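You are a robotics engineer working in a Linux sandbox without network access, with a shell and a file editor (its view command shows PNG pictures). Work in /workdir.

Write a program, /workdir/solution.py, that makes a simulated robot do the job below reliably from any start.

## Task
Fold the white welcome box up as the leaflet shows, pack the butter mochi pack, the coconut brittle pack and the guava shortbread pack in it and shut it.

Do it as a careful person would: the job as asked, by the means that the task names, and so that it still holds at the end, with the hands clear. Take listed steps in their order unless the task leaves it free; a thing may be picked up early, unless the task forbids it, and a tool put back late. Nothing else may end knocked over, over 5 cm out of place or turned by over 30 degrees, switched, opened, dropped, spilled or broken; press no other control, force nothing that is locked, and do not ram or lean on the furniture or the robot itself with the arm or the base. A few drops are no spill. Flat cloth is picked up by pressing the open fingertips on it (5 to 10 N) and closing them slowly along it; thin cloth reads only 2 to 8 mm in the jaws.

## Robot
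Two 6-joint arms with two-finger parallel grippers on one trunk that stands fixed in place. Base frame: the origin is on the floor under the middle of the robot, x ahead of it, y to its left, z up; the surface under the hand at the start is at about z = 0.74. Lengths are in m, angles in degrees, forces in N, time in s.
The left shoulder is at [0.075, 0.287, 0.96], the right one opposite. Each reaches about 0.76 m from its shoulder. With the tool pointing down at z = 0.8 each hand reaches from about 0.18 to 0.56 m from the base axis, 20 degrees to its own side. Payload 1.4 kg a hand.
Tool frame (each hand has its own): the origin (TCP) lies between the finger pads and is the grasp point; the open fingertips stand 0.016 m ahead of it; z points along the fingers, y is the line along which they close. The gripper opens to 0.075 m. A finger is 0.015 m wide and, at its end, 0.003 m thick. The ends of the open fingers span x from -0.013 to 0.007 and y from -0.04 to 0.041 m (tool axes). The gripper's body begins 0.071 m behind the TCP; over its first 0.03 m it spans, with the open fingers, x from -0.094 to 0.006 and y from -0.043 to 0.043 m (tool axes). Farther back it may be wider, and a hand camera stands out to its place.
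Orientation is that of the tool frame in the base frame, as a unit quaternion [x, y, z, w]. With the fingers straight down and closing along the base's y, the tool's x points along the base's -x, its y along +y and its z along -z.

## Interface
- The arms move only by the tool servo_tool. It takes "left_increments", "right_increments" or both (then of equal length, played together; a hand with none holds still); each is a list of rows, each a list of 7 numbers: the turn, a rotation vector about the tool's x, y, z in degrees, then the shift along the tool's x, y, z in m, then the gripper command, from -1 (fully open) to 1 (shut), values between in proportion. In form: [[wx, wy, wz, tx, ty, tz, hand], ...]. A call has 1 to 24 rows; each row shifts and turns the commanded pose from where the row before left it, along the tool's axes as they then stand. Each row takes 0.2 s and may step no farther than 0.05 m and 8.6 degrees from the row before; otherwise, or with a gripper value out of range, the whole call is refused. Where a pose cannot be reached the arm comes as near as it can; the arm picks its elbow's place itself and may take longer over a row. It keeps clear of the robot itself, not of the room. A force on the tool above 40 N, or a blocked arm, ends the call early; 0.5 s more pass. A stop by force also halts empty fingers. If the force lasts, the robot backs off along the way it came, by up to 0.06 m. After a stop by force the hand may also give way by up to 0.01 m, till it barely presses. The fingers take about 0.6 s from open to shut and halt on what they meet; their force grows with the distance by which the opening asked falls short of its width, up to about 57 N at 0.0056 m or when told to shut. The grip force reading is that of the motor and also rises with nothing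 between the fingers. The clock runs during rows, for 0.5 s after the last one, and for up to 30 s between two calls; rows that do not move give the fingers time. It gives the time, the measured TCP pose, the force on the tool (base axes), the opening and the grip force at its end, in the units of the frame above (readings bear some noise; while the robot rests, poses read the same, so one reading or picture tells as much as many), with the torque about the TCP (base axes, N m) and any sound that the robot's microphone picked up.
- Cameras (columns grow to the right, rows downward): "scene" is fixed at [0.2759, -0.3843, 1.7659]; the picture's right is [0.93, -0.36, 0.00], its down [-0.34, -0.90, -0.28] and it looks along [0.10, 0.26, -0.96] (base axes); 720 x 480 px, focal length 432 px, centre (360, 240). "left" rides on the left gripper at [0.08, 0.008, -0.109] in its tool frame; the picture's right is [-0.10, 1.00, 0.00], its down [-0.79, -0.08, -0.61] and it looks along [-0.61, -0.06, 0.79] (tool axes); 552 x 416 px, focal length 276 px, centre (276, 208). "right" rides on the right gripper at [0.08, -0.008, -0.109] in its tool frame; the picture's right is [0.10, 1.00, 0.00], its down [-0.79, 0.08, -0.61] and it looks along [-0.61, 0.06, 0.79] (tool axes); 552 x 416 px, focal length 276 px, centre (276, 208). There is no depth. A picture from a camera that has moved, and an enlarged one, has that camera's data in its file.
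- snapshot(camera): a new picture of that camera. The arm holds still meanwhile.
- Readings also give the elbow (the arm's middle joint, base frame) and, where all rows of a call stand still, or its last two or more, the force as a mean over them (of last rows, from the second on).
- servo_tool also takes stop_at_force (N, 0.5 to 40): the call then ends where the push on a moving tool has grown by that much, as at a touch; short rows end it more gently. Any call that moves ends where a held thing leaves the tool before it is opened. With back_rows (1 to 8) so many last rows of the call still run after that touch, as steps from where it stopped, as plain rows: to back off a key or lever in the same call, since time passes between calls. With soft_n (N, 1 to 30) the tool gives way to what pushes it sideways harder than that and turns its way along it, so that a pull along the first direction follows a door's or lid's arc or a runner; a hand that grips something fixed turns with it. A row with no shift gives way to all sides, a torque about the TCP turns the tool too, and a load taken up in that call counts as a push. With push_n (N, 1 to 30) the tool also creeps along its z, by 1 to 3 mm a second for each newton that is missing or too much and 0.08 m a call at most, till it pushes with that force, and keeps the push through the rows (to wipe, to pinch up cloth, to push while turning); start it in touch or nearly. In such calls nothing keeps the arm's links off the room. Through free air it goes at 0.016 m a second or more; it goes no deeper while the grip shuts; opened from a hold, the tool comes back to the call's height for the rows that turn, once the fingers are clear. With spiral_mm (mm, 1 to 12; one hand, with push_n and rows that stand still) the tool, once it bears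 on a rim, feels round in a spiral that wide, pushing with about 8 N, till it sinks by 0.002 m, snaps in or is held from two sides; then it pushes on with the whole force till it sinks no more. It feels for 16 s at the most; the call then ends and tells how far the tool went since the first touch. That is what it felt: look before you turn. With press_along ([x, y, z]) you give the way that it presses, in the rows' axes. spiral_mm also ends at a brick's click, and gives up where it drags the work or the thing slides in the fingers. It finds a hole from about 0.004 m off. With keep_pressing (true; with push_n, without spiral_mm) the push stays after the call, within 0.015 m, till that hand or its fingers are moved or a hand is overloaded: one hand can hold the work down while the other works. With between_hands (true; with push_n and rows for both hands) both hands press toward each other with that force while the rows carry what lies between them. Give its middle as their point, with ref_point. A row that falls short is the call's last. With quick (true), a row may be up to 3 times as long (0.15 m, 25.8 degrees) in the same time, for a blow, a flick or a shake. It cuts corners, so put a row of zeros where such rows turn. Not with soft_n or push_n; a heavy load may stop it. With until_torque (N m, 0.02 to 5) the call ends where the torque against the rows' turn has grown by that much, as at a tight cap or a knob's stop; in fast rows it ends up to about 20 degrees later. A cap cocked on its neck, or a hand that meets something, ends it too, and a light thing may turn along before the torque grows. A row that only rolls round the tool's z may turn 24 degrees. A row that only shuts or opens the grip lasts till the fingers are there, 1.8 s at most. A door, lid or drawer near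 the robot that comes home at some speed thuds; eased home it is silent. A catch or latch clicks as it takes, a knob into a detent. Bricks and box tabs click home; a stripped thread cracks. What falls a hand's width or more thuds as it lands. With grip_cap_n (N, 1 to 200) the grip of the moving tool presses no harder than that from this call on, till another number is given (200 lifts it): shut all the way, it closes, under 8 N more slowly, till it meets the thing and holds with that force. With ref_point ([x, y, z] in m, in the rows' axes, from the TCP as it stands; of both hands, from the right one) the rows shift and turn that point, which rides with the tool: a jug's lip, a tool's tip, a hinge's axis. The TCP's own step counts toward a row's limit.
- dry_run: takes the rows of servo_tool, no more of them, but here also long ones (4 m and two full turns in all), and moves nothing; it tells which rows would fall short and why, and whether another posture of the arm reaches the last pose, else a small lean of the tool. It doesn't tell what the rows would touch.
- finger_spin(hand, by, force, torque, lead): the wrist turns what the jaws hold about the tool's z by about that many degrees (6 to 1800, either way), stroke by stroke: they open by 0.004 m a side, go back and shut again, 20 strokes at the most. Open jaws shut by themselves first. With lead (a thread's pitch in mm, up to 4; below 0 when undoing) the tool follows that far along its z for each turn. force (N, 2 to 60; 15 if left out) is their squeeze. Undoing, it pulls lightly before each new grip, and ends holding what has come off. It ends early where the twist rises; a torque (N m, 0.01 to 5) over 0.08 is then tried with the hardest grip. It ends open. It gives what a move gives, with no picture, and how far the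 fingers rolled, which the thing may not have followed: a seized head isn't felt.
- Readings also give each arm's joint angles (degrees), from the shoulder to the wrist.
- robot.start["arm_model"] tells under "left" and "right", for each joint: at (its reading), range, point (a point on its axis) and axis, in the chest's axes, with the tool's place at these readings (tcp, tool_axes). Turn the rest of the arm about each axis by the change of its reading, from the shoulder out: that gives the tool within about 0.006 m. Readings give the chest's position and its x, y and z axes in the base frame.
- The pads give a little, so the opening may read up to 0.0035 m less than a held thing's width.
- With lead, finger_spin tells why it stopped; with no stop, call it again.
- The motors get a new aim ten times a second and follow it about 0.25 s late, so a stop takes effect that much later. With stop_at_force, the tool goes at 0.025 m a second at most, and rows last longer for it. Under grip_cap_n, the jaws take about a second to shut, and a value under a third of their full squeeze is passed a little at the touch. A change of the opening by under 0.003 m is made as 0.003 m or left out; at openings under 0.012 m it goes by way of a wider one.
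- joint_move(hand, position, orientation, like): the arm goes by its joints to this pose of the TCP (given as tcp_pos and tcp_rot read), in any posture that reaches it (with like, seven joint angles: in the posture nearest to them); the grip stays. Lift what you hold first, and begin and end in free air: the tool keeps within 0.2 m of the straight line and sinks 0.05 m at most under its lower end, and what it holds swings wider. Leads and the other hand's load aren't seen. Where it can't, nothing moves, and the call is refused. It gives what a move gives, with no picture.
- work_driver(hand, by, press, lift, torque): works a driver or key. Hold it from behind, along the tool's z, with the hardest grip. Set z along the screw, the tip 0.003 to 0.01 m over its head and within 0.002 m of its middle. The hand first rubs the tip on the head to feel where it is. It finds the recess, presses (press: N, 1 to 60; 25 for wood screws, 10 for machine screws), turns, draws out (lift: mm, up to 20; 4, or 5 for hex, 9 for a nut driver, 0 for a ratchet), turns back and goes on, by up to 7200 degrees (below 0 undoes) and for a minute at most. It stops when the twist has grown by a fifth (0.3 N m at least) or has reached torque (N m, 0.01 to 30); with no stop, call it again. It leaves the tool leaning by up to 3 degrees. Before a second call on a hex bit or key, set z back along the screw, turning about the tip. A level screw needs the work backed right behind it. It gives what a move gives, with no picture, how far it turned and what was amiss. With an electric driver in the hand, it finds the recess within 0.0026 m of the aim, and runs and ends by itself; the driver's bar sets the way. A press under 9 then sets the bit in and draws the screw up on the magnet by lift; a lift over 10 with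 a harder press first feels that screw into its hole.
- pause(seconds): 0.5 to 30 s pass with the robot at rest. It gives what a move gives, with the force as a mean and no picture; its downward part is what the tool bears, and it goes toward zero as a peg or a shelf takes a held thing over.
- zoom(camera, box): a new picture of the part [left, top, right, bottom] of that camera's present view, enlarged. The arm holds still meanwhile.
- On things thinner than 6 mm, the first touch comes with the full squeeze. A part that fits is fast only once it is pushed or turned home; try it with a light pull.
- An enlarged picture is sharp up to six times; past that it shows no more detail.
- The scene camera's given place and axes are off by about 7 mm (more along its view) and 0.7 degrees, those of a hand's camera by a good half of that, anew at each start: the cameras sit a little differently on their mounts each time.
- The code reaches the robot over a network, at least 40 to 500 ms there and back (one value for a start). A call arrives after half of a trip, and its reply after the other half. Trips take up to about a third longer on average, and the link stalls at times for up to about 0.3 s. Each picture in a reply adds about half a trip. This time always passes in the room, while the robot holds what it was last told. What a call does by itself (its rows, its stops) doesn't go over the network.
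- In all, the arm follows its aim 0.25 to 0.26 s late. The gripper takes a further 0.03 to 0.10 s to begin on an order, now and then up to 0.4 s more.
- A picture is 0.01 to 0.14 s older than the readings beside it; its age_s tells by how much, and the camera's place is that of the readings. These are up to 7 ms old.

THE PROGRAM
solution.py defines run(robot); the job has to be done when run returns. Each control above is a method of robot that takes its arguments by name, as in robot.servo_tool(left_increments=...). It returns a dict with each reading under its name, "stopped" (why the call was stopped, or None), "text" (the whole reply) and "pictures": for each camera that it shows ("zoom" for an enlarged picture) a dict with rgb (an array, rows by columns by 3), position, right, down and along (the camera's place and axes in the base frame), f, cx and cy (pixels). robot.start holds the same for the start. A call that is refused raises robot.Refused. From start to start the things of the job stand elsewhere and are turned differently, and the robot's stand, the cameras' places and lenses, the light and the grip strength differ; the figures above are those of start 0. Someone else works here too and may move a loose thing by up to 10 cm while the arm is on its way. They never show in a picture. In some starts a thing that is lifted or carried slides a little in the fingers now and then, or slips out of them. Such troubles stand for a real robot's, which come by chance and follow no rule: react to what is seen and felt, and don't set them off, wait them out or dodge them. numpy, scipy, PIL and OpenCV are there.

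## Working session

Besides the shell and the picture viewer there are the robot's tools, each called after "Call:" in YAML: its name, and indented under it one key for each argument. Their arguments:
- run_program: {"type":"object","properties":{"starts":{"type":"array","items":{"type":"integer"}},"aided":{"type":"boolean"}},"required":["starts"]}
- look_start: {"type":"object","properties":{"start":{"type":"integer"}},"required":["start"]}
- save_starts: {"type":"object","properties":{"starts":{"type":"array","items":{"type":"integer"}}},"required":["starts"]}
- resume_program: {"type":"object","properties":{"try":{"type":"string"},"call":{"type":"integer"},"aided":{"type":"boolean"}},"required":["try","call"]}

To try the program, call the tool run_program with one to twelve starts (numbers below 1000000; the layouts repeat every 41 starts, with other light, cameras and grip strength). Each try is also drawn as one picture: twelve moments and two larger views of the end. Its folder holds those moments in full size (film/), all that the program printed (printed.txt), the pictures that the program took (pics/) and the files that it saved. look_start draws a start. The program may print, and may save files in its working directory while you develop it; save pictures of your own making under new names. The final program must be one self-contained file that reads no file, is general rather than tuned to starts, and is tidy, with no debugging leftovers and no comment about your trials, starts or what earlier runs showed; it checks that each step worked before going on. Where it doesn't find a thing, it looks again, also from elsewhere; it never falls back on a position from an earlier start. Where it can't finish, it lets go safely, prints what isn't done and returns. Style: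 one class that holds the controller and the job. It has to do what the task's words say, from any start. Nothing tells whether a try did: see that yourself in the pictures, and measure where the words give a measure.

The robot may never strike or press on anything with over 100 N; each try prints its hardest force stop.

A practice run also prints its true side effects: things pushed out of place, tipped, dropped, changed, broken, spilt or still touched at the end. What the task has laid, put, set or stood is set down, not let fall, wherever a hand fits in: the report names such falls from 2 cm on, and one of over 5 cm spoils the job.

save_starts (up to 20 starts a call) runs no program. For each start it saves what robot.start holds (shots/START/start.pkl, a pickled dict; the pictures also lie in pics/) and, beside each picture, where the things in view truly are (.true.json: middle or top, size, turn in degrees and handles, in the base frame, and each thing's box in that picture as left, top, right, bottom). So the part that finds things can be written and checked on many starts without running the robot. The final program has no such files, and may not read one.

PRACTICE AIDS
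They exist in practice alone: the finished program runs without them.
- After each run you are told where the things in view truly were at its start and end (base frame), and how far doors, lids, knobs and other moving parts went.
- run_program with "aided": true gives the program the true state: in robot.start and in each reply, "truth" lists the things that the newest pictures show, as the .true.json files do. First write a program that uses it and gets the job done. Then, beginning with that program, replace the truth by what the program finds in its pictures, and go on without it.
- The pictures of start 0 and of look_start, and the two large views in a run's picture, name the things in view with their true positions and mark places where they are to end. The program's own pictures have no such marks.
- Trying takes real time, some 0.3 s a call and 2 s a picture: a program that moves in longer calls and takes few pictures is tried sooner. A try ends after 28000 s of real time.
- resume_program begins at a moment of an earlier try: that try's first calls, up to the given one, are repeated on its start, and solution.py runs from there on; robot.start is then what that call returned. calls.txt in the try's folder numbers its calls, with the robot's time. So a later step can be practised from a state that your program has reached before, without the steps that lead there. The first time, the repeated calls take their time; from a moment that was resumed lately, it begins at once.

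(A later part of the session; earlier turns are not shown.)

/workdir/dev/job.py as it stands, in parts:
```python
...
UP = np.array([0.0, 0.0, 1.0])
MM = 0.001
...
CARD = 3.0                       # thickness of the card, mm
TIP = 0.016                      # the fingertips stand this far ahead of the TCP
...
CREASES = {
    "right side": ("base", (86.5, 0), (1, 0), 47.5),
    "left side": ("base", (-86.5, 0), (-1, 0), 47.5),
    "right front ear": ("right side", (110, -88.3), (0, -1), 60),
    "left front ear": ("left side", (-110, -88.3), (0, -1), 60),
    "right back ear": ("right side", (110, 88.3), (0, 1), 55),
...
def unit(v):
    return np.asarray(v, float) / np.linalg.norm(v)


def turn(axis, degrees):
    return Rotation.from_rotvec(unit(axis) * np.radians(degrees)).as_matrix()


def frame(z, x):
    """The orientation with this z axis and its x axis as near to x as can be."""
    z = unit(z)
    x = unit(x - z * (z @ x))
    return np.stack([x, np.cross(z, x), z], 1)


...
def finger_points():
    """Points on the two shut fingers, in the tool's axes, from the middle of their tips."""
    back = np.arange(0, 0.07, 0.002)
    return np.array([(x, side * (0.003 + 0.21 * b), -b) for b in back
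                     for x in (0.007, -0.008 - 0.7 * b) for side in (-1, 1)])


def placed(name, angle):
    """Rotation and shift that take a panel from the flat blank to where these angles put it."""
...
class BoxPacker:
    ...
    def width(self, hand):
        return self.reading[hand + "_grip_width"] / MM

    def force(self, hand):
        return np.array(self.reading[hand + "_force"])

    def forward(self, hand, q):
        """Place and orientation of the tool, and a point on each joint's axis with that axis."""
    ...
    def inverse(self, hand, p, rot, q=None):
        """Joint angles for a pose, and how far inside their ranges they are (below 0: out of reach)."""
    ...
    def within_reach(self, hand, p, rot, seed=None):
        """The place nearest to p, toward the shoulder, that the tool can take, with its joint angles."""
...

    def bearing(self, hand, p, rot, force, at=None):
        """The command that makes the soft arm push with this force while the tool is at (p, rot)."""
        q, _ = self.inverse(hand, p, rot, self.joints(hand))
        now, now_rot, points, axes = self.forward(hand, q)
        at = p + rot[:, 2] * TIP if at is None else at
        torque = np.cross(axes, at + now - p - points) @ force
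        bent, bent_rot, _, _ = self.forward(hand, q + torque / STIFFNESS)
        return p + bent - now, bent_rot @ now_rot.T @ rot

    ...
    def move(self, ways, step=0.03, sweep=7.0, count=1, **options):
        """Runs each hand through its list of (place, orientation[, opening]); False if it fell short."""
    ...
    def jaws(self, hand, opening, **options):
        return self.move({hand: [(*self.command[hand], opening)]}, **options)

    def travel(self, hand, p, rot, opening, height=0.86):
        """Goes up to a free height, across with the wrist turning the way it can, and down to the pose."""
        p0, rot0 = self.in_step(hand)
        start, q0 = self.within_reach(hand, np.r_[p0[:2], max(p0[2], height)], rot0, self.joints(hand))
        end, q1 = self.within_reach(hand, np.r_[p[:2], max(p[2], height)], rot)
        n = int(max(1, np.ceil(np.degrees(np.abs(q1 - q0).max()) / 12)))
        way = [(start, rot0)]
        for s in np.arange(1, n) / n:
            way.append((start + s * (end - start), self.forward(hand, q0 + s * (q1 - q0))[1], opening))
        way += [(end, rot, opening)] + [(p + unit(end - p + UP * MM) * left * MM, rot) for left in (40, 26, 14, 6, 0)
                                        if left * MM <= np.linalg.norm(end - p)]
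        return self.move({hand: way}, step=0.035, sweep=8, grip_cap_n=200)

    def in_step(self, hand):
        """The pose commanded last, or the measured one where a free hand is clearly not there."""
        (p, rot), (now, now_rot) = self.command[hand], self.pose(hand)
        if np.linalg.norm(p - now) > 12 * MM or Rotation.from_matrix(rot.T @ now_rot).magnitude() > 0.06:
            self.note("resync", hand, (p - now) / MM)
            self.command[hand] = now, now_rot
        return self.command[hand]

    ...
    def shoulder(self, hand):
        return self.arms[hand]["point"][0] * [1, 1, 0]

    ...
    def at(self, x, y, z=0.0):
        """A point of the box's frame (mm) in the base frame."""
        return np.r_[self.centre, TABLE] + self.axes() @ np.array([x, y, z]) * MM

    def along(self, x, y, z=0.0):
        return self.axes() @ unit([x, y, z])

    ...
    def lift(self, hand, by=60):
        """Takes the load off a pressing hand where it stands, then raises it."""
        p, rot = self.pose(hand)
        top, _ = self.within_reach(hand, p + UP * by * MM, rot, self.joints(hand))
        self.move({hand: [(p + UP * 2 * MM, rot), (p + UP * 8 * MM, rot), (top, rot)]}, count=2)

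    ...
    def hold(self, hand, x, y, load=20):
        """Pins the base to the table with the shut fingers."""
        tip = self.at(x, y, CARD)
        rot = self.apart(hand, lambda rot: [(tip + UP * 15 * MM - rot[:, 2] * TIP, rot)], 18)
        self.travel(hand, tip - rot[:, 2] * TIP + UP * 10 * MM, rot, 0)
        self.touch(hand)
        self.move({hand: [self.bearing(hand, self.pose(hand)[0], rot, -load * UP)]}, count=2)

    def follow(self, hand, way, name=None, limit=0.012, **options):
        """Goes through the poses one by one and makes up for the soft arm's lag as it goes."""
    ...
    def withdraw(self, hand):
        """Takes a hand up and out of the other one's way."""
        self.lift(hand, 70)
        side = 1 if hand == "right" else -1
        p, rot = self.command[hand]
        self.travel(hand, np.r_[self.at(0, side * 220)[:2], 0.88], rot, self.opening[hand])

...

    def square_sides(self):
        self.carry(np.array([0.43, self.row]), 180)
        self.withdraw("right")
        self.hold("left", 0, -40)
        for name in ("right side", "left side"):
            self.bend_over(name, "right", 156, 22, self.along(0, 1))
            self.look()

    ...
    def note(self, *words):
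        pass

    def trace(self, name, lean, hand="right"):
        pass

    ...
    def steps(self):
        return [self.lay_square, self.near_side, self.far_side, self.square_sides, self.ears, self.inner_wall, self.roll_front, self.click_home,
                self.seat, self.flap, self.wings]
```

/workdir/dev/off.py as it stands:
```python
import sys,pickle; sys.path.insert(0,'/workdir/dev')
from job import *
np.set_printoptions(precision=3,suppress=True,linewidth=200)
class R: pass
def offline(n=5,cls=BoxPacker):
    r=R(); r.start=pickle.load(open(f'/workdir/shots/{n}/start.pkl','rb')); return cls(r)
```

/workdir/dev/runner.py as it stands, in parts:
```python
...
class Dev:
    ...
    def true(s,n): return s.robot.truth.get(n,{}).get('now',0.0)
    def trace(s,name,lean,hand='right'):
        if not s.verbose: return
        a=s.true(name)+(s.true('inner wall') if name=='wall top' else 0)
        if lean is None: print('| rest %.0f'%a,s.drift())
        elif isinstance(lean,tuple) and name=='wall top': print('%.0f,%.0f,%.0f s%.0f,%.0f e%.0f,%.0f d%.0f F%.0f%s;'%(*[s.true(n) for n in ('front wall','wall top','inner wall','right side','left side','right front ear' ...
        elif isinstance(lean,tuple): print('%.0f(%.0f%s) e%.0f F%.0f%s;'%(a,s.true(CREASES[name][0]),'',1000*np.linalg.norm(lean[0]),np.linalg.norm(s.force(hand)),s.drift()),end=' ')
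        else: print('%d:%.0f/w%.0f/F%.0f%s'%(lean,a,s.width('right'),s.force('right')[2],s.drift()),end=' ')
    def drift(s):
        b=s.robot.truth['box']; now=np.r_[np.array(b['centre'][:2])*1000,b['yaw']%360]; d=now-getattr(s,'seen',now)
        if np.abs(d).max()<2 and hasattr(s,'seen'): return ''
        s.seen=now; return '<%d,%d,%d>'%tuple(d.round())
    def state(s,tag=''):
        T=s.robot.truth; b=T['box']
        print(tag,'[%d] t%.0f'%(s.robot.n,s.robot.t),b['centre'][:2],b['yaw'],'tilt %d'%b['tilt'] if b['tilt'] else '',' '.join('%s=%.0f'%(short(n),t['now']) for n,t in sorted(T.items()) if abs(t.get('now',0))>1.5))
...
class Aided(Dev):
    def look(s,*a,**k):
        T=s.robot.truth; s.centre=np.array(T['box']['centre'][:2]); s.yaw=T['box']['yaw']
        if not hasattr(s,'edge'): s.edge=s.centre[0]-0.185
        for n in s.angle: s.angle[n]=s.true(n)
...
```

Call:
resume_program:
  try: "058_start5"
  call: 463
  aided: true

```text
start 5: the program ran to its end; ended at 1370 s after 488 calls; force stops 7, the hardest at 50 N; side effects: none; picture: runs/061_start5/film.png
truly, at the start (base frame, m): white welcome box middle [0.519, -0.19, 0.741], turned 170.0 degrees; butter mochi pack middle [0.431, 0.134, 0.751], turned 91.0 degrees; white welcome box inside top [0.519, -0.191, 0.743], turned 170.0 degrees; coconut brittle pack middle [0.577, 0.183, 0.749], turned -99.0 degrees; guava shortbread pack middle [0.583, 0.083, 0.75], turned -98.0 degrees; white welcome box right side middle [0.41, -0.171, 0.741], turned to 0.0 degrees (shut 90.0, open 0.0); white welcome box right front ear middle [0.43, -0.056, 0.741], turned to -0.0 degrees (shut 90.0, open 0.0); white welcome box inner wall middle [0.547, -0.022, 0.741], turned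 to 0.0 degrees (shut 90.0, open 0.0); white welcome box right back ear middle [0.391, -0.285, 0.741], turned to 0.0 degrees (shut 90.0, open 0.0); white welcome box wall top middle [0.543, -0.049, 0.741], turned to -0.0 degrees (shut 90.0, open 0.0); white welcome box front wall middle [0.538, -0.076, 0.741], turned to -0.0 degrees (shut 90.0, open 0.0); white welcome box back wall middle [0.5, -0.304, 0.741], turned to -0.0 degrees (shut 90.0, open 0.0); white welcome box right lid wing middle [0.382, -0.399, 0.741], turned to 0.0 degrees (shut 90.0, open 0.0); white welcome box left front ear middle [0.648, -0.092, 0.741], turned to -0.0 degrees (shut 90.0, open 0.0)
truly, at the end (base frame, m): white welcome box middle [0.453, -0.13, 0.742], turned -178.0 degrees; butter mochi pack middle [0.431, 0.134, 0.751], turned 91.0 degrees; white welcome box inside top [0.453, -0.131, 0.743], turned -178.0 degrees; coconut brittle pack middle [0.577, 0.183, 0.749], turned -99.0 degrees; guava shortbread pack middle [0.583, 0.083, 0.75], turned -98.0 degrees; white welcome box right lid wing middle [0.38, -0.362, 0.76], turned to 90.7 degrees (shut 90.0, open 0.0); white welcome box lid middle [0.461, -0.356, 0.741], turned to 0.0 degrees (shut 90.0, open 0.0); white welcome box lid flap middle [0.465, -0.442, 0.761], turned to 90.1 degrees (shut 90.0, open 0.0); white welcome box back wall middle [0.457, -0.245, 0.742], turned to -0.0 degrees (shut 90.0, open 0.0); white welcome box right back ear middle [0.397, -0.223, 0.766], turned to 84.0 degrees (shut 90.0, open 0.0); white welcome box left lid wing middle [0.542, -0.356, 0.76], turned to 94.1 degrees (shut 90.0, open 0.0); white welcome box left back ear middle [0.515, -0.217, 0.765], turned to 87.5 degrees (shut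 90.0, open 0.0); white welcome box right side middle [0.366, -0.133, 0.766], turned to 89.6 degrees (shut 90.0, open 0.0); white welcome box left side middle [0.539, -0.126, 0.766], turned to 91.6 degrees (shut 90.0, open 0.0); white welcome box inner wall middle [0.45, -0.045, 0.765], turned to 85.5 degrees (shut 90.0, open 0.0); white welcome box wall top middle [0.45, -0.041, 0.789], turned to 93.6 degrees (shut 90.0, open 0.0)
truly, parts that move: white welcome box right side turns from 90 (shut) to 0 (open) degrees: 0 at the start, 0 to 90.1 on the way, 89.6 at the end; white welcome box right front ear turns from 90 (shut) to 0 (open) degrees: -0 at the start, -0 to -0 on the way, -0 at the end; white welcome box inner wall turns from 90 (shut) to 0 (open) degrees: 0 at the start, 0 to 85.5 on the way, 85.5 at the end; white welcome box right back ear turns from 90 (shut) to 0 (open) degrees: 0 at the start, 0 to 84 on the way, 84 at the end; white welcome box wall top turns from 90 (shut) to 0 (open) degrees: -0 at the start, -0 to 93.9 on the way, 93.6 at the end; white welcome box front wall turns from 90 (shut) to 0 (open) degrees: -0 at the start, -0 to 89.4 on the way, 89.4 at the end; white welcome box back wall turns from 90 (shut) to 0 (open) degrees: -0 at the start, -0.3 to 0.7 on the way, -0 at the end; white welcome box right lid wing turns from 90 (shut) to 0 (open) degrees: 0 at the start, 0 to 172 on the way, 90.7 at the end
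:14/w52/F26 8:37/w50/F24 14:44/w46/F23 20:52/w44/F22 26:52/w35/F19<3,2,1> 26:26/w74/F21 | rest 26 
0:26/w74/F18 0:26/w59/F14<-2,-1,0> 0:29/w56/F19 0:30/w56/F22 8:42/w54/F17 14:51/w51/F19 20:60/w49/F19 26:58/w38/F13<3,2,1> 26:31/w74/F18 | rest 31 
0:31/w75/F10<1,-2,0> 6:39/w58/F16 15:50/w54/F16 23:59/w49/F17 31:64/w43/F18<2,2,1> 38:64/w36/F17<3,2,2>  >>862 the right forearm leant on something, up to 4 N
 >>862 stopped in row 2 (right hand): the force on the tool passed its limit at 48 N 
44:32/w29/F1<17,-2,1>  >>863 right : row 1 (row 1: joint 4 at its end ; short by 0.022 m and 4.0 degrees)
47:28/w21/F1 42:25/w12/F28 0:1/w6/F21  >>866 the right forearm leant on something, up to 8 N
42:15/w10/F21<3,2,0>  >>867 the right forearm leant on something, up to 5 N
 >>867 stopped in row 1 (right hand): the force on the tool passed its limit at 44 N 
47:15/w16/F1 44:15/w27/F23 38:15/w35/F22 31:15/w42/F21 | rest 15 
0:15/w74/F27<-11,-6,-6> 0:15/w64/F25 0:16/w64/F27 8:30/w63/F25 14:41/w61/F24 20:51/w58/F22 26:60/w55/F20 32:67/w50/F15 32:32/w74/F19 | rest 32 
0:32/w74/F24<1,-2,1> 6:62/w57/F20 15:74/w54/F21 23:86/w49/F21 30:98/w44/F21 38:111/w37/F20  >>906 the right forearm leant on something, up to 13 N
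 >>906 stopped in row 2 (right hand): the force on the tool passed its limit at 44 N 
44:86/w29/F4<24,5,4>  >>907 right : row 1 (row 1: joint 4 at its end ; short by 0.026 m and 4.0 degrees)
47:96/w20/F4<5,-2,-2>  >>908 the right forearm leant on something, up to 13 N
 >>908 stopped in row 2 (right hand): the force on the tool passed its limit at 40 N 
41:112/w12/F0<2,-2,-1>  >>909 the right forearm leant on something, up to 6 N
0:84/w6/F30  >>910 the right forearm leant on something, up to 14 N
 >>910 stopped in row 5 (right hand): the arm was blocked (forearm on something outside)
41:110/w13/F3<0,-2,-1>  >>911 the right forearm leant on something, up to 18 N
 >>911 stopped in row 2 (right hand): the force on the tool passed its limit at 45 N 
47:95/w21/F2<15,-1,0>  >>912 stopped in row 2 (right hand): the force on the tool passed its limit at 50 N 
44:77/w29/F1<4,-2,0> 38:69/w36/F27<2,-1,-1> 30:64/w43/F26 | rest 64 
0:63/w74/F26<-51,9,0> 5:63/w74/F28 11:73/w68/F25 17:86/w62/F24 23:98/w57/F22 27:109/w50/F22 29:124/w40/F21 27:138/w33/F21 18:155/w27/F24 0:172/w22/F30 18:162/w24/F22 27:144/w32/F21 29:126/w40/F20 27:112/w49/F22 23:98/w57/F22 | rest 91 
== wings [951] t1370 [0.453, -0.13] -178.0  fw=89 iw=86 lbe=88 lfe=90 llw=94 ls=92 lf=90 rbe=84 rfe=90 rlw=91 rs=90 wt=94
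```

```bash
cd /workdir; cut -c1-420 runs/061_start5/printed.txt | head -24
```

```text
   lid flap level at -1.3, height -0.7, score 4.3
-1:0/w74/F23<3,51,-2> -1:0/w70/F24 -1:1/w70/F23 7:16/w69/F24 13:28/w67/F23 19:13/w51/F20 19:13/w74/F23 -1:13/w75/F25 -1:13/w68/F24 -1:13/w68/F24 7:29/w66/F23 13:40/w63/F24 19:50/w55/F23 19:22/w74/F21 -1:22/w74/F28 -1:22/w57/F26 -1:25/w57/F26 7:39/w55/F26 13:49/w48/F23 19:50/w35/F16<-1,7,0> 19:25/w74/F21<-2,3,0> -1:25/w74/F29 -1:25/w37/F27 -1:29/w37/F28 7:38/w36/F23 13:45/w35/F23 19:51/w35/F21 19:25/w74/F22 -1:24/w74/
0:29/w75/F17<5,-8,-1> 0:29/w70/F18 0:31/w70/F19 8:53/w63/F19 14:94/w38/F17 14:47/w74/F20 | rest 47 
0:47/w75/F17 6:66/w63/F18 13:77/w59/F16 20:89/w55/F16 27:101/w49/F17 32:112/w42/F17 36:125/w34/F16 36:142/w23/F17 27:157/w17/F17 0:172/w14/F27 27:163/w16/F20 36:146/w25/F20 36:130/w33/F18 32:117/w41/F18 27:104/w49/F20 | rest 92 
== flap [574] t804 [0.434, -0.127] -177.0  fw=89 iw=85 lbe=87 lfe=90 ls=90 lf=92 rbe=84 rfe=90 rs=90 wt=94
   left lid wing level at -1.8, height -1.7, score 4.2
-1:0/w75/F21<-6,-4,0> -1:0/w61/F20<2,0,0> -1:3/w61/F22 7:0/w39/F22 7:0/w74/F22 -1:0/w75/F24 -1:0/w61/F24 -1:2/w61/F24 7:0/w43/F23 7:0/w74/F24 -1:0/w75/F25 -1:0/w61/F25 -1:3/w61/F24 7:0/w54/F25 13:0/w40/F25 13:0/w74/F26 -1:0/w75/F23 -1:0/w61/F25 -1:4/w61/F24 7:0/w50/F24 7:0/w74/F26 -1:0/w75/F24 -1:0/w61/F26 -1:2/w61/F26 7:0/w51/F26 7:0/w74/F27 -1:0/w75/F26 -1:0/w61/F26 -1:3/w61/F25 8:1/w28/F27 8:1/w74/F26 | rest 1 
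   left lid wing level at -1.2, height -1.9, score 4.2
-1:1/w74/F20 -1:1/w62/F20<2,0,0> -1:4/w62/F22 7:17/w61/F22 13:27/w60/F23 19:32/w49/F16 19:14/w74/F20<-2,0,0> -1:14/w74/F23 -1:14/w49/F26 -1:18/w48/F24 7:30/w47/F21 13:37/w46/F24 19:43/w40/F16 19:19/w74/F21<-4,0,0> -1:19/w74/F27 -1:19/w38/F26 -1:23/w37/F24 8:33/w37/F24 14:39/w37/F21 20:45/w37/F16<-4,0,0> 26:49/w36/F16<-4,-1,0> 32:55/w36/F14<-3,0,0> 32:24/w73/F20 | rest 24 
0:24/w74/F15 0:24/w64/F17 0:26/w64/F18 8:40/w59/F19 14:48/w52/F18<-2,0,0> 20:57/w50/F15 26:52/w37/F9<-5,2,-2> 26:29/w74/F16<-3,1,0> | rest 29 
0:29/w74/F16<19,1,2> 0:30/w62/F18 0:34/w58/F18 0:34/w58/F19 8:51/w53/F20 14:62/w48/F20 20:82/w37/F17 20:40/w74/F19 | rest 40 
0:40/w74/F16 6:50/w62/F20 14:66/w57/F17 21:79/w52/F22 29:92/w46/F24 35:104/w39/F20 40:118/w30/F17 41:132/w21/F20 33:148/w14/F12  >>749 stopped in row 4 (right hand): the force on the tool passed its limit at 40 N 
0:93/w10/F7<-3,2,-1> 33:115/w13/F13<-6,1,-1> 41:110/w21/F15<-4,0,0> 40:96/w30/F18 35:79/w38/F17 29:79/w45/F21 | rest 79 
0:79/w75/F22 5:79/w71/F23 11:85/w68/F22 17:96/w63/F26 23:108/w56/F25 27:121/w50/F25 29:138/w40/F25 27:152/w32/F24 18:166/w25/F19 0:172/w22/F26 18:169/w24/F25 27:155/w32/F24 29:142/w40/F25 27:127/w49/F25 23:112/w56/F20 | rest 95 <-5,2,-3>
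   right lid wing level at -8.8, height 1.1, score 4.4
-8:1/w75/F12<29,-7,4> -8:2/w55/F20<-2,-1,0> -8:4/w55/F25 0:16/w54/F21 6:26/w54/F24 12:34/w51/F22 12:12/w74/F24 -8:12/w74/F26 -8:12/w52/F25 -8:14/w52/F26 8:37/w50/F24 14:44/w46/F23 20:52/w44/F22 26:52/w35/F19<3,2,1> 26:26/w74/F21 | rest 26 
0:26/w74/F18 0:26/w59/F14<-2,-1,0> 0:29/w56/F19 0:30/w56/F22 8:42/w54/F17 14:51/w51/F19 20:60/w49/F19 26:58/w38/F13<3,2,1> 26:31/w74/F18 | rest 31 
0:31/w75/F10<1,-2,0> 6:39/w58/F16 15:50/w54/F16 23:59/w49/F17 31:64/w43/F18<2,2,1> 38:64/w36/F17<3,2,2>  >>862 the right forearm leant on something, up to 4 N
 >>862 stopped in row 2 (right hand): the force on the tool passed its limit at 48 N 
44:32/w29/F1<17,-2,1>  >>863 right : row 1 (row 1: joint 4 at its end ; short by 0.022 m and 4.0 degrees)
47:28/w21/F1 42:25/w12/F28 0:1/w6/F21  >>866 the right forearm leant on something, up to 8 N
42:15/w10/F21<3,2,0>  >>867 the right forearm leant on something, up to 5 N
 >>867 stopped in row 1 (right hand): the force on the tool passed its limit at 44 N 
47:15/w16/F1 44:15/w27/F23 38:15/w35/F22 31:15/w42/F21 | rest 15 
```

View /workdir/runs/061_start5/film.png

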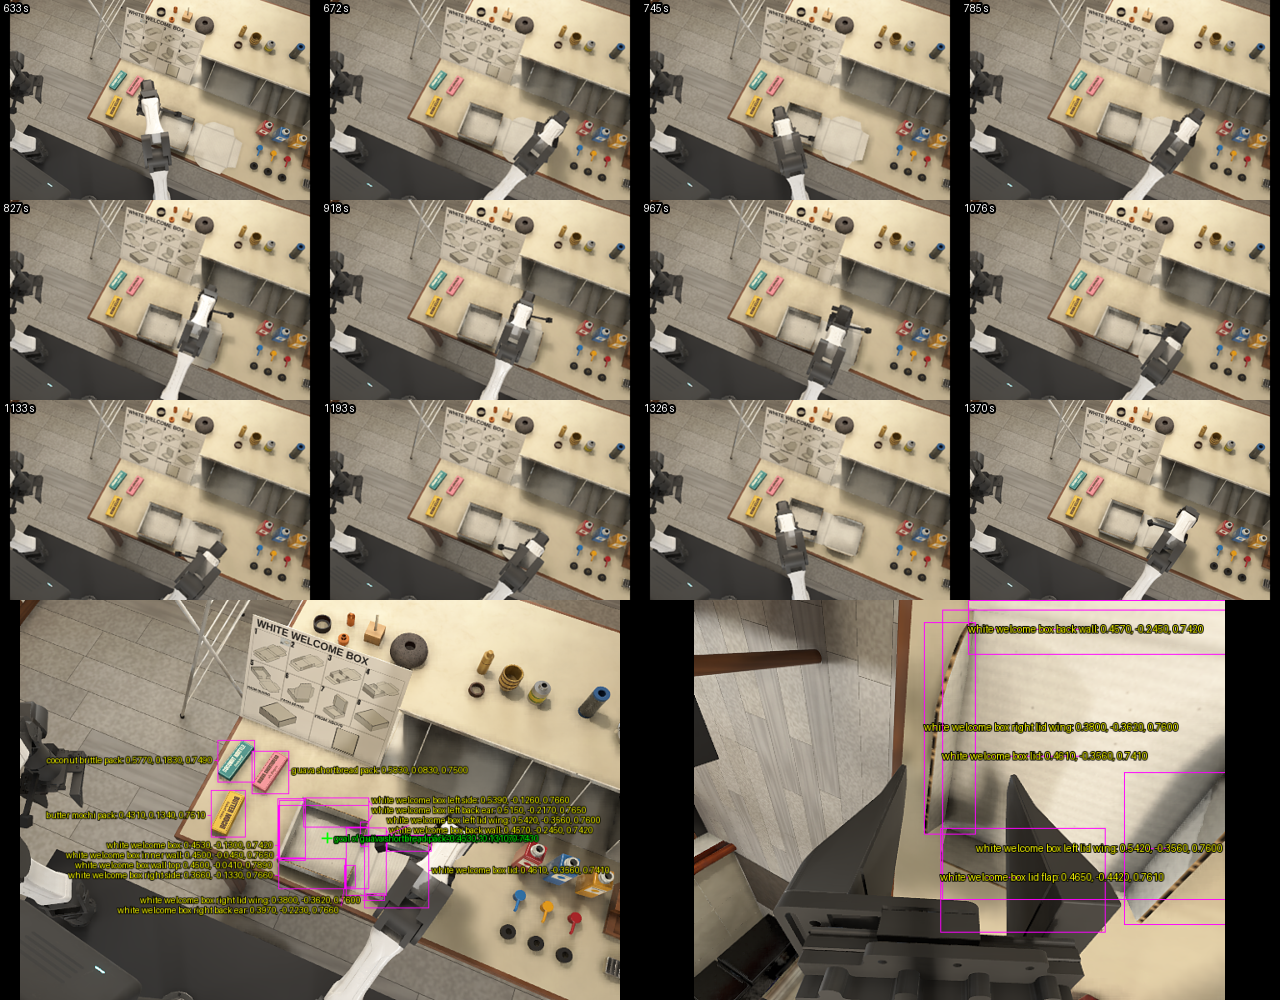

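```bash
cd /workdir; python3 - <<'E'
s=open('dev/job.py').read()
new='''    def lid_point(self, wall, lid, x, s, out):
        """A point s from the lid's crease and so far out from its inner face, at these angles."""
        rot, shift = placed("lid", {"back wall": wall, "lid": lid})
        return self.at(*(rot @ [x, CREASES["lid"][1][1] + s, CARD / 2 + out] + shift))

    def raise_lid(self):
        """Stands the back wall and the lid up by the near wing, which swivels between the fingers."""
        self.look()
        self.withdraw("right")
        self.hold("left", -20, -45)
        hand = "right"

        def pose(wall, opening):
            rot = turn(self.along(1, 0), np.interp(wall, (0, 85), (0, 55))) @ frame(-UP, self.along(0, 1))
            return self.lid_point(wall, 0, 82, 105, 28), rot, opening

        self.travel(hand, *pose(0, 36))
        self.jaws(hand, 0, count=5, grip_cap_n=14)
        self.note("w", self.width(hand))
        self.follow(hand, [pose(a, 0) for a in np.linspace(0, 85, 7)[1:]], "lid")
        self.follow(hand, [pose(a, 0) for a in (65, 45)], "lid")
        self.jaws(hand, 36, count=3, grip_cap_n=200)
        p, rot = self.command[hand]
        self.move({hand: [(p - rot[:, 2] * 50 * MM, rot)]})
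        self.look()

    def shut_lid(self):
        hand = "right"
        self.look()
        points = finger_points()

        def pose(wall, lid, clear=0.0):
            total = wall + lid
            rot = turn(self.along(1, 0), np.interp(total, (45, 90, 180), (-38, -15, 0))) @ frame(-UP, self.along(1, 0))
            s = np.interp(total, (45, 90, 150), (155, 135, 110))
            hinge = self.lid_point(wall, lid, 0, 0, 0)
            out, normal = unit(self.lid_point(wall, lid, 0, 1, 0) - hinge), unit(self.lid_point(wall, lid, 0, 0, 1) - hinge)
            near = points @ rot.T
            near = near[near @ out < (174 - s) * MM + max(0, np.min(near @ out))]
            tip = hinge + out * s * MM - normal * ((CARD / 2 + clear) * MM + np.max(near @ normal))
            return tip - rot[:, 2] * TIP, rot

        wall, lid = self.angle["back wall"], self.angle["lid"]
        self.travel(hand, *pose(wall, lid, 20), 0, 0.98)
        self.follow(hand, [pose(wall + (90 - wall) * s, lid + (30 - lid) * s) for s in (0, 0.25, 0.5, 0.75, 1)], "lid")
        self.lift("left", 30)
        p, rot = self.command["left"]
        self.move({"left": [(p - rot[:, 2] * 40 * MM, rot), (p - rot[:, 2] * 40 * MM + self.along(0, -1) * 0.12, rot)]})
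        self.state()
        self.follow(hand, [pose(90, a) for a in (38, 44, 50, 58, 66, 72, 77, 82, 86, 90)], "lid")
        for _ in range(6):
            self.shift(hand, -UP * 2 * MM)
            self.trace("lid", (np.zeros(3), 0))
            if self.force(hand)[2] > 14:
                break
        self.lift(hand)
        self.robot.snapshot(camera="scene")

    def square_sides(self):'''
s=s.replace("    def square_sides(self):",new)
s=s.replace("self.seat, self.flap, self.wings]","self.seat, self.flap, self.wings, self.raise_lid, self.shut_lid]")
open('dev/job.py','w').write(s)
r=open('dev/runner.py').read()
r=r.replace("        elif isinstance(lean,tuple): print(","        elif isinstance(lean,tuple) and name=='lid': print('%.0f,%.0f w%.0f,%.0f f%.0f d%.0f F%.0f%s;'%(*[s.true(n) for n in ('back wall','lid','right lid wing','left lid wing','lid flap')],1000*np.linalg.norm(lean[0]),s.force(hand)[2],s.drift()),end=' ')\n        elif isinstance(lean,tuple): print(")
open('dev/runner.py','w').write(r)
E
```

```text
(no output)
```

Call:
resume_program:
  try: "061_start5"
  call: 951
  aided: true

```text
start 5: the program ran to its end; ended at 1451 s after 57 calls; force stops 7, the hardest at 50 N; side effects: none; picture: runs/062_start5/film.png
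truly, at the start (base frame, m): white welcome box middle [0.519, -0.19, 0.741], turned 170.0 degrees; butter mochi pack middle [0.431, 0.134, 0.751], turned 91.0 degrees; white welcome box inside top [0.519, -0.191, 0.743], turned 170.0 degrees; coconut brittle pack middle [0.577, 0.183, 0.749], turned -99.0 degrees; guava shortbread pack middle [0.583, 0.083, 0.75], turned -98.0 degrees; white welcome box right side middle [0.41, -0.171, 0.741], turned to 0.0 degrees (shut 90.0, open 0.0); white welcome box right front ear middle [0.43, -0.056, 0.741], turned to -0.0 degrees (shut 90.0, open 0.0); white welcome box inner wall middle [0.547, -0.022, 0.741], turned to 0.0 degrees (shut 90.0, open 0.0); white welcome box right back ear middle [0.391, -0.285, 0.741], turned to 0.0 degrees (shut 90.0, open 0.0); white welcome box wall top middle [0.543, -0.049, 0.741], turned to -0.0 degrees (shut 90.0, open 0.0); white welcome box front wall middle [0.538, -0.076, 0.741], turned to -0.0 degrees (shut 90.0, open 0.0); white welcome box back wall middle [0.5, -0.304, 0.741], turned to -0.0 degrees (shut 90.0, open 0.0); white welcome box right lid wing middle [0.382, -0.399, 0.741], turned to 0.0 degrees (shut 90.0, open 0.0); white welcome box left front ear middle [0.648, -0.092, 0.741], turned to -0.0 degrees (shut 90.0, open 0.0)
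truly, at the end (base frame, m): white welcome box middle [0.455, -0.13, 0.741], turned -176.0 degrees; butter mochi pack middle [0.431, 0.134, 0.751], turned 91.0 degrees; white welcome box inside top [0.455, -0.132, 0.743], turned -176.0 degrees; coconut brittle pack middle [0.577, 0.183, 0.749], turned -99.0 degrees; guava shortbread pack middle [0.583, 0.083, 0.75], turned -98.0 degrees; white welcome box wall top middle [0.449, -0.042, 0.789], turned to 93.6 degrees (shut 90.0, open 0.0); white welcome box inner wall middle [0.449, -0.046, 0.765], turned to 85.5 degrees (shut 90.0, open 0.0); white welcome box front wall middle [0.449, -0.039, 0.766], turned to 89.4 degrees (shut 90.0, open 0.0); white welcome box left side middle [0.54, -0.125, 0.766], turned to 91.6 degrees (shut 90.0, open 0.0); white welcome box right side middle [0.368, -0.136, 0.766], turned to 89.6 degrees (shut 90.0, open 0.0); white welcome box right front ear middle [0.392, -0.046, 0.766], turned to 89.6 degrees (shut 90.0, open 0.0); white welcome box left back ear middle [0.519, -0.215, 0.765], turned to 88.0 degrees (shut 90.0, open 0.0); white welcome box right back ear middle [0.401, -0.225, 0.766], turned to 84.3 degrees (shut 90.0, open 0.0); white welcome box back wall middle [0.462, -0.244, 0.749], turned to 18.3 degrees (shut 90.0, open 0.0); white welcome box lid middle [0.469, -0.35, 0.781], turned to -1.9 degrees (shut 90.0, open 0.0); white welcome box left lid wing middle [0.549, -0.343, 0.8], turned to 94.1 degrees (shut 90.0, open 0.0)
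truly, parts that move: white welcome box right side turns from 90 (shut) to 0 (open) degrees: 0 at the start, 0 to 90.1 on the way, 89.6 at the end; white welcome box right front ear turns from 90 (shut) to 0 (open) degrees: -0 at the start, -0 to 89.6 on the way, 89.6 at the end; white welcome box inner wall turns from 90 (shut) to 0 (open) degrees: 0 at the start, 0 to 85.5 on the way, 85.5 at the end; white welcome box right back ear turns from 90 (shut) to 0 (open) degrees: 0 at the start, 0 to 88.2 on the way, 84.3 at the end; white welcome box wall top turns from 90 (shut) to 0 (open) degrees: -0 at the start, -0 to 93.9 on the way, 93.6 at the end; white welcome box front wall turns from 90 (shut) to 0 (open) degrees: -0 at the start, -0 to 89.4 on the way, 89.4 at the end; white welcome box back wall turns from 90 (shut) to 0 (open) degrees: -0 at the start, -0.3 to 70.2 on the way, 18.3 at the end; white welcome box right lid wing turns from 90 (shut) to 0 (open) degrees: 0 at the start, 0 to 172 on the way, 88.6 at the end
 >>953 right : row 3 (row 3: joint 4 at its end ; short by 0.012 m and 0.0 degrees)
   w 2.4
13,1 w90,94 f90 d3 F-3; 25,2 w90,94 f90 d3 F-6; 39,3 w90,94 f90 d1 F-3; 54,2 w90,94 f90 d0 F-4; 69,1 w91,94 f90 d1 F-2;  >>976 right : row 1 (row 1: the arm would meet the other arm; short by 0.008 m and 2.0 degrees)
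70,1 w91,94 f90 d37 F-2; 64,5 w90,94 f90 d4 F-3<2,-1,1>; 43,6 w89,94 f90 d4 F-3; == raise_lid [981] t1416 [0.455, -0.131] -176.0  bw=18 fw=89 iw=86 lbe=88 lfe=90 llw=94 ls=92 l=-2 lf=90 rbe=84 rfe=90 rlw=89 rs=90 wt=94
 >>982 right : row 19 (row 19: joint 4 at its end ; short by 0.006 m and 8.0 degrees)
18,-2 w89,94 f90 d69 F-0;  >>984 right : row 1 (row 1: joint 4 at its end ; short by 0.01 m and 3.0 degrees)
18,-2 w89,94 f90 d37 F1; 18,-2 w89,94 f90 d16 F-1; 18,-2 w89,94 f90 d5 F2; 18,-2 w89,94 f90 d4 F1;  [989] t1434 [0.455, -0.13] -176.0  bw=18 fw=89 iw=86 lbe=88 lfe=90 llw=94 ls=92 l=-2 lf=90 rbe=84 rfe=90 rlw=89 rs=90 wt=94
18,-2 w89,94 f90 d3 F2; 18,-2 w89,94 f90 d1 F-1; 18,-2 w89,94 f90 d1 F-0; 18,-2 w89,94 f90 d2 F1; 18,-2 w89,94 f90 d1 F-0; 18,-2 w89,94 f90 d1 F1; 18,-2 w89,94 f90 d0 F1; 18,-2 w89,94 f90 d1 F2; 18,-2 w89,94 f90 d1 F3; 18,-2 w89,94 f90 d1 F0; 18,-2 w89,94 f90 d0 F2; 18,-2 w89,94 f90 d0 F2; 18,-2 w89,94 f90 d0 F1; 18,-2 w89,94 f90 d0 F2; 18,-2 w89,94 f90 d0 F2; 18,-2 w89,94 f90 d0 F2; == shut_lid [1008] t1451 [0.455, -0.13] -176.0  bw=18 fw=89 iw=86 lbe=88 lfe=90 llw=94 ls=92 l=-2 lf=90 rbe=84 rfe=90 rlw=89 rs=90 wt=94
```

```bash
cd /workdir; python3 - <<'E'
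s=open('dev/job.py').read()
s=s.replace("np.interp(total, (45, 90, 180), (-38, -15, 0))","np.interp(total, (15, 50, 90, 180), (-50, -42, -18, 0))")
s=s.replace("s = np.interp(total, (45, 90, 150), (155, 135, 110))","s = np.interp(total, (15, 45, 90, 150), (150, 140, 125, 110))")
s=s.replace("self.travel(hand, *pose(wall, lid, 20), 0, 0.98)","""p, rot = pose(wall, lid, 10)
        self.travel(hand, p + self.along(0, 1) * 45 * MM, rot, 0, 0.90)
        self.move({hand: [(p, rot)]})""")
s=s.replace("for s in (0, 0.25, 0.5, 0.75, 1)], \"lid\")","for s in np.linspace(0, 1, 8)], \"lid\")")
open('dev/job.py','w').write(s)
E
```

```text
(no output)
```

Call:
resume_program:
  try: "062_start5"
  call: 981
  aided: true

```text
start 5: the program ran to its end; ended at 1451 s after 31 calls; force stops 0; side effects: none; picture: runs/063_start5/film.png
truly, at the start (base frame, m): white welcome box middle [0.519, -0.19, 0.741], turned 170.0 degrees; butter mochi pack middle [0.431, 0.134, 0.751], turned 91.0 degrees; white welcome box inside top [0.519, -0.191, 0.743], turned 170.0 degrees; coconut brittle pack middle [0.577, 0.183, 0.749], turned -99.0 degrees; guava shortbread pack middle [0.583, 0.083, 0.75], turned -98.0 degrees; white welcome box right side middle [0.41, -0.171, 0.741], turned to 0.0 degrees (shut 90.0, open 0.0); white welcome box right front ear middle [0.43, -0.056, 0.741], turned to -0.0 degrees (shut 90.0, open 0.0); white welcome box inner wall middle [0.547, -0.022, 0.741], turned to 0.0 degrees (shut 90.0, open 0.0); white welcome box right back ear middle [0.391, -0.285, 0.741], turned to 0.0 degrees (shut 90.0, open 0.0); white welcome box wall top middle [0.543, -0.049, 0.741], turned to -0.0 degrees (shut 90.0, open 0.0); white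 welcome box front wall middle [0.538, -0.076, 0.741], turned to -0.0 degrees (shut 90.0, open 0.0); white welcome box back wall middle [0.5, -0.304, 0.741], turned to -0.0 degrees (shut 90.0, open 0.0); white welcome box right lid wing middle [0.382, -0.399, 0.741], turned to 0.0 degrees (shut 90.0, open 0.0); white welcome box left front ear middle [0.648, -0.092, 0.741], turned to -0.0 degrees (shut 90.0, open 0.0)
truly, at the end (base frame, m): white welcome box middle [0.455, -0.13, 0.741], turned -176.0 degrees; butter mochi pack middle [0.431, 0.134, 0.751], turned 91.0 degrees; white welcome box inside top [0.455, -0.132, 0.743], turned -176.0 degrees; coconut brittle pack middle [0.577, 0.183, 0.749], turned -99.0 degrees; guava shortbread pack middle [0.583, 0.083, 0.75], turned -98.0 degrees; white welcome box wall top middle [0.449, -0.042, 0.789], turned to 93.6 degrees (shut 90.0, open 0.0); white welcome box inner wall middle [0.449, -0.046, 0.765], turned to 85.5 degrees (shut 90.0, open 0.0); white welcome box front wall middle [0.449, -0.039, 0.766], turned to 89.4 degrees (shut 90.0, open 0.0); white welcome box left side middle [0.54, -0.125, 0.766], turned to 91.6 degrees (shut 90.0, open 0.0); white welcome box right side middle [0.368, -0.136, 0.766], turned to 89.6 degrees (shut 90.0, open 0.0); white welcome box right front ear middle [0.392, -0.046, 0.766], turned to 89.6 degrees (shut 90.0, open 0.0); white welcome box left back ear middle [0.519, -0.216, 0.765], turned to 88.0 degrees (shut 90.0, open 0.0); white welcome box right back ear middle [0.401, -0.225, 0.766], turned to 84.3 degrees (shut 90.0, open 0.0); white welcome box back wall middle [0.462, -0.245, 0.749], turned to 18.4 degrees (shut 90.0, open 0.0); white welcome box lid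 middle [0.469, -0.35, 0.782], turned to -1.8 degrees (shut 90.0, open 0.0); white welcome box left lid wing middle [0.549, -0.343, 0.8], turned to 94.1 degrees (shut 90.0, open 0.0)
truly, parts that move: white welcome box right side turns from 90 (shut) to 0 (open) degrees: 0 at the start, 0 to 89.6 on the way, 89.6 at the end; white welcome box right front ear turns from 90 (shut) to 0 (open) degrees: -0 at the start, -0 to 89.6 on the way, 89.6 at the end; white welcome box inner wall turns from 90 (shut) to 0 (open) degrees: 0 at the start, 0 to 85.5 on the way, 85.5 at the end; white welcome box right back ear turns from 90 (shut) to 0 (open) degrees: 0 at the start, 0 to 88.2 on the way, 84.3 at the end; white welcome box wall top turns from 90 (shut) to 0 (open) degrees: -0 at the start, -0 to 93.6 on the way, 93.6 at the end; white welcome box front wall turns from 90 (shut) to 0 (open) degrees: -0 at the start, -0 to 89.4 on the way, 89.4 at the end; white welcome box back wall turns from 90 (shut) to 0 (open) degrees: -0 at the start, -0.1 to 70.2 on the way, 18.4 at the end; white welcome box right lid wing turns from 90 (shut) to 0 (open) degrees: 0 at the start, 0 to 90.7 on the way, 88.6 at the end
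 >>982 right : row 17 (row 17: joint 4 at its end ; short by 0.005 m and 4.0 degrees)
 >>984 right : row 2 (row 2: joint 4 at its end ; short by 0.01 m and 4.0 degrees)
18,-2 w89,94 f90 d102 F2;  >>985 right : row 1 (row 1: joint 4 at its end ; short by 0.006 m and 3.0 degrees)
18,-2 w89,94 f90 d59 F-0; 18,-2 w89,94 f90 d59 F1; 18,-2 w89,94 f90 d56 F0; 18,-2 w89,94 f90 d21 F-1; 18,-2 w89,94 f90 d5 F1; 18,-2 w89,94 f90 d1 F-1; 18,-2 w89,94 f90 d3 F-1;  [993] t1435 [0.455, -0.13] -176.0  bw=18 fw=89 iw=86 lbe=88 lfe=90 llw=94 ls=92 l=-2 lf=90 rbe=84 rfe=90 rlw=89 rs=90 wt=94
18,-2 w89,94 f90 d5 F2; 18,-2 w89,94 f90 d1 F1; 18,-2 w89,94 f90 d3 F2; 18,-2 w89,94 f90 d2 F1; 18,-2 w89,94 f90 d1 F-0; 18,-2 w89,94 f90 d2 F0; 18,-2 w89,94 f90 d2 F0; 18,-2 w89,94 f90 d2 F2; 18,-2 w89,94 f90 d2 F1; 18,-2 w89,94 f90 d1 F0; 18,-2 w89,94 f90 d0 F0; 18,-2 w89,94 f90 d0 F2; 18,-2 w89,94 f90 d0 F1; 18,-2 w89,94 f90 d0 F2; 18,-2 w89,94 f90 d0 F2; 18,-2 w89,94 f90 d0 F1; == shut_lid [1012] t1451 [0.455, -0.13] -176.0  bw=18 fw=89 iw=86 lbe=88 lfe=90 llw=94 ls=92 l=-2 lf=90 rbe=84 rfe=90 rlw=89 rs=90 wt=94
```

```bash
cd /workdir; python3 - <<'E'
s=open('dev/job.py').read()
s=s.replace('''    def bearing(self''','''    def eased(self, hand, tip, rot, margin=8):
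        """This orientation, pointed away from the shoulder as far as the arm needs to bring the fingertips there."""
        axis = np.cross(tip - self.shoulder(hand), UP)
        for more in range(0, 64, 4):
            tilted = turn(axis, more) @ rot
            if self.inverse(hand, tip - tilted[:, 2] * TIP, tilted)[1] > margin:
                break
        return tilted

    def bearing(self''')
s=s.replace('''            near = points @ rot.T
''','''            rot = self.eased(hand, hinge + out * s * MM + UP * 0.03, rot)
            near = points @ rot.T
''')
open('dev/job.py','w').write(s)
E
cat > /tmp/t.py <<'E'
import sys; sys.path.insert(0,'/workdir/dev')
from off import *
j=offline(5); j.centre=np.array([0.455,-0.13]); j.yaw=-176
print(np.degrees(j.arms['right']['range']))
for wall,lid,lean in ((18,0,-50),(40,10,-42),(70,20,-18),(90,30,-12),(90,60,-6),(90,90,0)):
    tip=j.lid_point(wall,lid,0,140,0)
    rot=turn(j.along(1,0),lean)@frame(-UP,j.along(1,0))
    for dz in (0,0.03,0.1):
        r=j.eased('right',tip+UP*dz,rot); print(wall,lid,tip,r[:,2],np.degrees(j.inverse('right',tip+UP*dz-r[:,2]*TIP,r)[0]).round())
E
python3 /tmp/t.py
```

```text
[[-148.  173.]
 [ -88.  118.]
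 [   2.  175.]
 [ -88.   88.]
 [   2.  178.]
 [-118.  118.]]
18 0 [ 0.474 -0.4    0.8  ] [ 0.174  0.709 -0.683] [-28.  63.  56.  75.  45. -47.]
18 0 [ 0.474 -0.4    0.8  ] [ 0.22   0.698 -0.681] [-28.  57.  61.  73.  44. -48.]
18 0 [ 0.474 -0.4    0.8  ] [ 0.312  0.676 -0.667] [-29.  45.  66.  74.  42. -49.]
40 10 [ 0.47  -0.348  0.88 ] [ 0.109  0.649 -0.753] [-21.  51.  59.  79.  50. -33.]
40 10 [ 0.47  -0.348  0.88 ] [ 0.162  0.643 -0.748] [-21.  46.  61.  79.  49. -33.]
40 10 [ 0.47  -0.348  0.88 ] [ 0.314  0.625 -0.714] [-22.  33.  65.  77.  46. -35.]
70 20 [ 0.463 -0.238  0.927] [ 0.044  0.318 -0.947] [ 1. 38. 64. 75. 71. -3.]
70 20 [ 0.463 -0.238  0.927] [ 0.109  0.328 -0.938] [ 1. 34. 64. 76. 71. -3.]
70 20 [ 0.463 -0.238  0.927] [ 0.298  0.358 -0.885] [-0. 23. 65. 74. 69. -4.]
90 30 [ 0.456 -0.151  0.911] [-0.015  0.207 -0.978] [14. 44. 57. 77. 78. 11.]
90 30 [ 0.456 -0.151  0.911] [ 0.049  0.231 -0.972] [14. 39. 58. 77. 78. 10.]
90 30 [ 0.456 -0.151  0.911] [ 0.236  0.301 -0.924] [14. 27. 61. 74. 76. 10.]
90 60 [ 0.453 -0.1    0.86 ] [-0.007  0.104 -0.995] [23. 50. 58. 71. 84. 19.]
90 60 [ 0.453 -0.1    0.86 ] [-0.007  0.104 -0.995] [23. 49. 51. 77. 84. 19.]
90 60 [ 0.453 -0.1    0.86 ] [ 0.116  0.167 -0.979] [23. 40. 51. 79. 84. 19.]
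90 90 [ 0.452 -0.082  0.79 ] [ 0.  0. -1.] [27. 58. 59. 63. 90. 23.]
90 90 [ 0.452 -0.082  0.79 ] [ 0.  0. -1.] [27. 56. 55. 69. 90. 23.]
90 90 [ 0.452 -0.082  0.79 ] [ 0.061  0.034 -0.998] [27. 49. 52. 75. 90. 23.]
```

```bash
cd /workdir; python3 - <<'E'
s=open('dev/job.py').read()
a=s.index('    def travel(self'); b=s.index('    def in_step(')
new='''    def raised(self, hand, p, rot, height):
        """The pose over this one with the fingertips at that height or more, and its joint angles."""
        tip = p + rot[:, 2] * TIP
        tip[2] = max(tip[2], height)
        rot = self.eased(hand, tip, rot, 4, 32)
        p, q = self.within_reach(hand, tip - rot[:, 2] * TIP, rot)
        return p, rot, q

    def travel(self, hand, p, rot, opening, height=0.845):
        """Goes up to a free height, across with the wrist turning the way it can, and down to the pose."""
        p0, rot0 = self.in_step(hand)
        start, start_rot, q0 = self.raised(hand, p0, rot0, height)
        end, end_rot, q1 = self.raised(hand, p, rot, height)
        n = int(max(1, np.ceil(np.degrees(np.abs(q1 - q0).max()) / 12)))
        way = [(start, start_rot)]
        for s in np.arange(1, n) / n:
            way.append((*self.raised(hand, start + s * (end - start), self.forward(hand, q0 + s * (q1 - q0))[1], 0)[:2],
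                        opening))
        way += [(end, end_rot, opening)] + [(p + unit(end - p + UP * MM) * left * MM, rot) for left in (26, 14, 6, 0)
                                            if left * MM <= np.linalg.norm(end - p)]
        return self.move({hand: way}, step=0.035, sweep=8, grip_cap_n=200)

'''
s=s[:a]+new+s[b:]
s=s.replace("def eased(self, hand, tip, rot, margin=8):","def eased(self, hand, tip, rot, margin=8, most=64):").replace("for more in range(0, 64, 4):","for more in range(0, most, 4):")
open('dev/job.py','w').write(s)
E
```

```text
(no output)
```

Call:
resume_program:
  try: "062_start5"
  call: 981
  aided: true

```text
start 5: the program ran to its end; ended at 1453 s after 30 calls; force stops 1, the hardest at 41 N; side effects: wb box lid is still touched; picture: runs/064_start5/film.png
truly, at the start (base frame, m): white welcome box middle [0.519, -0.19, 0.741], turned 170.0 degrees; butter mochi pack middle [0.431, 0.134, 0.751], turned 91.0 degrees; white welcome box inside top [0.519, -0.191, 0.743], turned 170.0 degrees; coconut brittle pack middle [0.577, 0.183, 0.749], turned -99.0 degrees; guava shortbread pack middle [0.583, 0.083, 0.75], turned -98.0 degrees; white welcome box right side middle [0.41, -0.171, 0.741], turned to 0.0 degrees (shut 90.0, open 0.0); white welcome box right front ear middle [0.43, -0.056, 0.741], turned to -0.0 degrees (shut 90.0, open 0.0); white welcome box inner wall middle [0.547, -0.022, 0.741], turned to 0.0 degrees (shut 90.0, open 0.0); white welcome box right back ear middle [0.391, -0.285, 0.741], turned to 0.0 degrees (shut 90.0, open 0.0); white welcome box wall top middle [0.543, -0.049, 0.741], turned to -0.0 degrees (shut 90.0, open 0.0); white welcome box front wall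 middle [0.538, -0.076, 0.741], turned to -0.0 degrees (shut 90.0, open 0.0); white welcome box back wall middle [0.5, -0.304, 0.741], turned to -0.0 degrees (shut 90.0, open 0.0); white welcome box right lid wing middle [0.382, -0.399, 0.741], turned to 0.0 degrees (shut 90.0, open 0.0); white welcome box left front ear middle [0.648, -0.092, 0.741], turned to -0.0 degrees (shut 90.0, open 0.0)
truly, at the end (base frame, m): white welcome box middle [0.437, 0.019, 0.741], turned -174.0 degrees; butter mochi pack middle [0.431, 0.137, 0.751], turned 94.0 degrees; white welcome box inside top [0.437, 0.018, 0.743], turned -174.0 degrees; coconut brittle pack middle [0.577, 0.183, 0.749], turned -99.0 degrees; guava shortbread pack middle [0.583, 0.083, 0.75], turned -98.0 degrees; white welcome box lid middle [0.45, -0.098, 0.846], turned to 77.7 degrees (shut 90.0, open 0.0); white welcome box lid flap middle [0.446, -0.062, 0.926], turned to 92.7 degrees (shut 90.0, open 0.0); white welcome box wall top middle [0.427, 0.107, 0.789], turned to 93.6 degrees (shut 90.0, open 0.0); white welcome box inner wall middle [0.427, 0.103, 0.765], turned to 85.5 degrees (shut 90.0, open 0.0); white welcome box front wall middle [0.427, 0.111, 0.766], turned to 89.4 degrees (shut 90.0, open 0.0); white welcome box left side middle [0.522, 0.029, 0.766], turned to 91.6 degrees (shut 90.0, open 0.0); white welcome box left lid wing middle [0.528, -0.071, 0.845], turned to 94.7 degrees (shut 90.0, open 0.0); white welcome box right lid wing middle [0.366, -0.088, 0.845], turned to 90.6 degrees (shut 90.0, open 0.0); white welcome box right front ear middle [0.37, 0.101, 0.766], turned to 89.6 degrees (shut 90.0, open 0.0); white welcome box back wall middle [0.449, -0.094, 0.751],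 turned to 23.9 degrees (shut 90.0, open 0.0); white welcome box left back ear middle [0.505, -0.063, 0.765], turned to 88.0 degrees (shut 90.0, open 0.0)
truly, parts that move: white welcome box right side turns from 90 (shut) to 0 (open) degrees: 0 at the start, 0 to 89.6 on the way, 89.6 at the end; white welcome box right front ear turns from 90 (shut) to 0 (open) degrees: -0 at the start, -0 to 89.6 on the way, 89.6 at the end; white welcome box inner wall turns from 90 (shut) to 0 (open) degrees: 0 at the start, 0 to 85.5 on the way, 85.5 at the end; white welcome box right back ear turns from 90 (shut) to 0 (open) degrees: 0 at the start, 0 to 129.2 on the way, 129.2 at the end; white welcome box wall top turns from 90 (shut) to 0 (open) degrees: -0 at the start, -0 to 93.6 on the way, 93.6 at the end; white welcome box front wall turns from 90 (shut) to 0 (open) degrees: -0 at the start, -0 to 89.4 on the way, 89.4 at the end; white welcome box back wall turns from 90 (shut) to 0 (open) degrees: -0 at the start, -0.1 to 90.5 on the way, 23.9 at the end; white welcome box right lid wing turns from 90 (shut) to 0 (open) degrees: 0 at the start, 0 to 97.7 on the way, 90.6 at the end
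 >>982 right : row 19 (row 19: joint 4 at its end ; short by 0.017 m and 3.0 degrees)
18,-2 w89,94 f90 d5 F-1; 18,0 w89,94 f90 d3 F-1; 43,3 w89,94 f90 d2 F-0; 54,5 w89,94 f90 d1 F-2; 66,8 w89,94 f90 d1 F-0; 78,10 w89,94 f90 d1 F-2; 90,10 w89,94 f90 d2 F-2; 90,27 w89,94 f90 d3 F2;  [993] t1437 [0.437, 0.006] -173.0  bw=60 fw=89 iw=86 lbe=89 lfe=90 llw=94 ls=92 l=12 lf=90 rbe=84 rfe=90 rlw=89 rs=90 wt=94
62,14 w89,94 f90 d4 F1<-19,144,4>; 65,14 w89,94 f90 d1 F-0; 51,34 w89,94 f93 d5 F8; 28,73 w89,94 f93 d2 F5; 10,94 w88,94 f93 d2 F6; -0,101 w88,94 f93 d5 F12; -0,103 w89,94 f94 d12 F21; -0,104 w92,95 f95 d16 F27; -0,105 w92,96 f98 d20 F33;  >>1003 stopped in row 1 (right hand): the force on the tool passed its limit at 41 N 
0,106 w97,99 f93 d31 F5<-1,6,-1>; 0,106 w97,100 f93 d0 F6; -0,107 w97,100 f93 d0 F7; -0,107 w97,100 f93 d0 F9; -0,107 w98,100 f93 d0 F12; -0,108 w98,100 f93 d0 F14; == shut_lid [1011] t1453 [0.437, 0.019] -174.0  bw=24 fw=89 iw=86 lbe=88 lfe=90 llw=95 ls=92 l=78 lf=93 rbe=129 rfe=90 rlw=91 rs=90 wt=94
```

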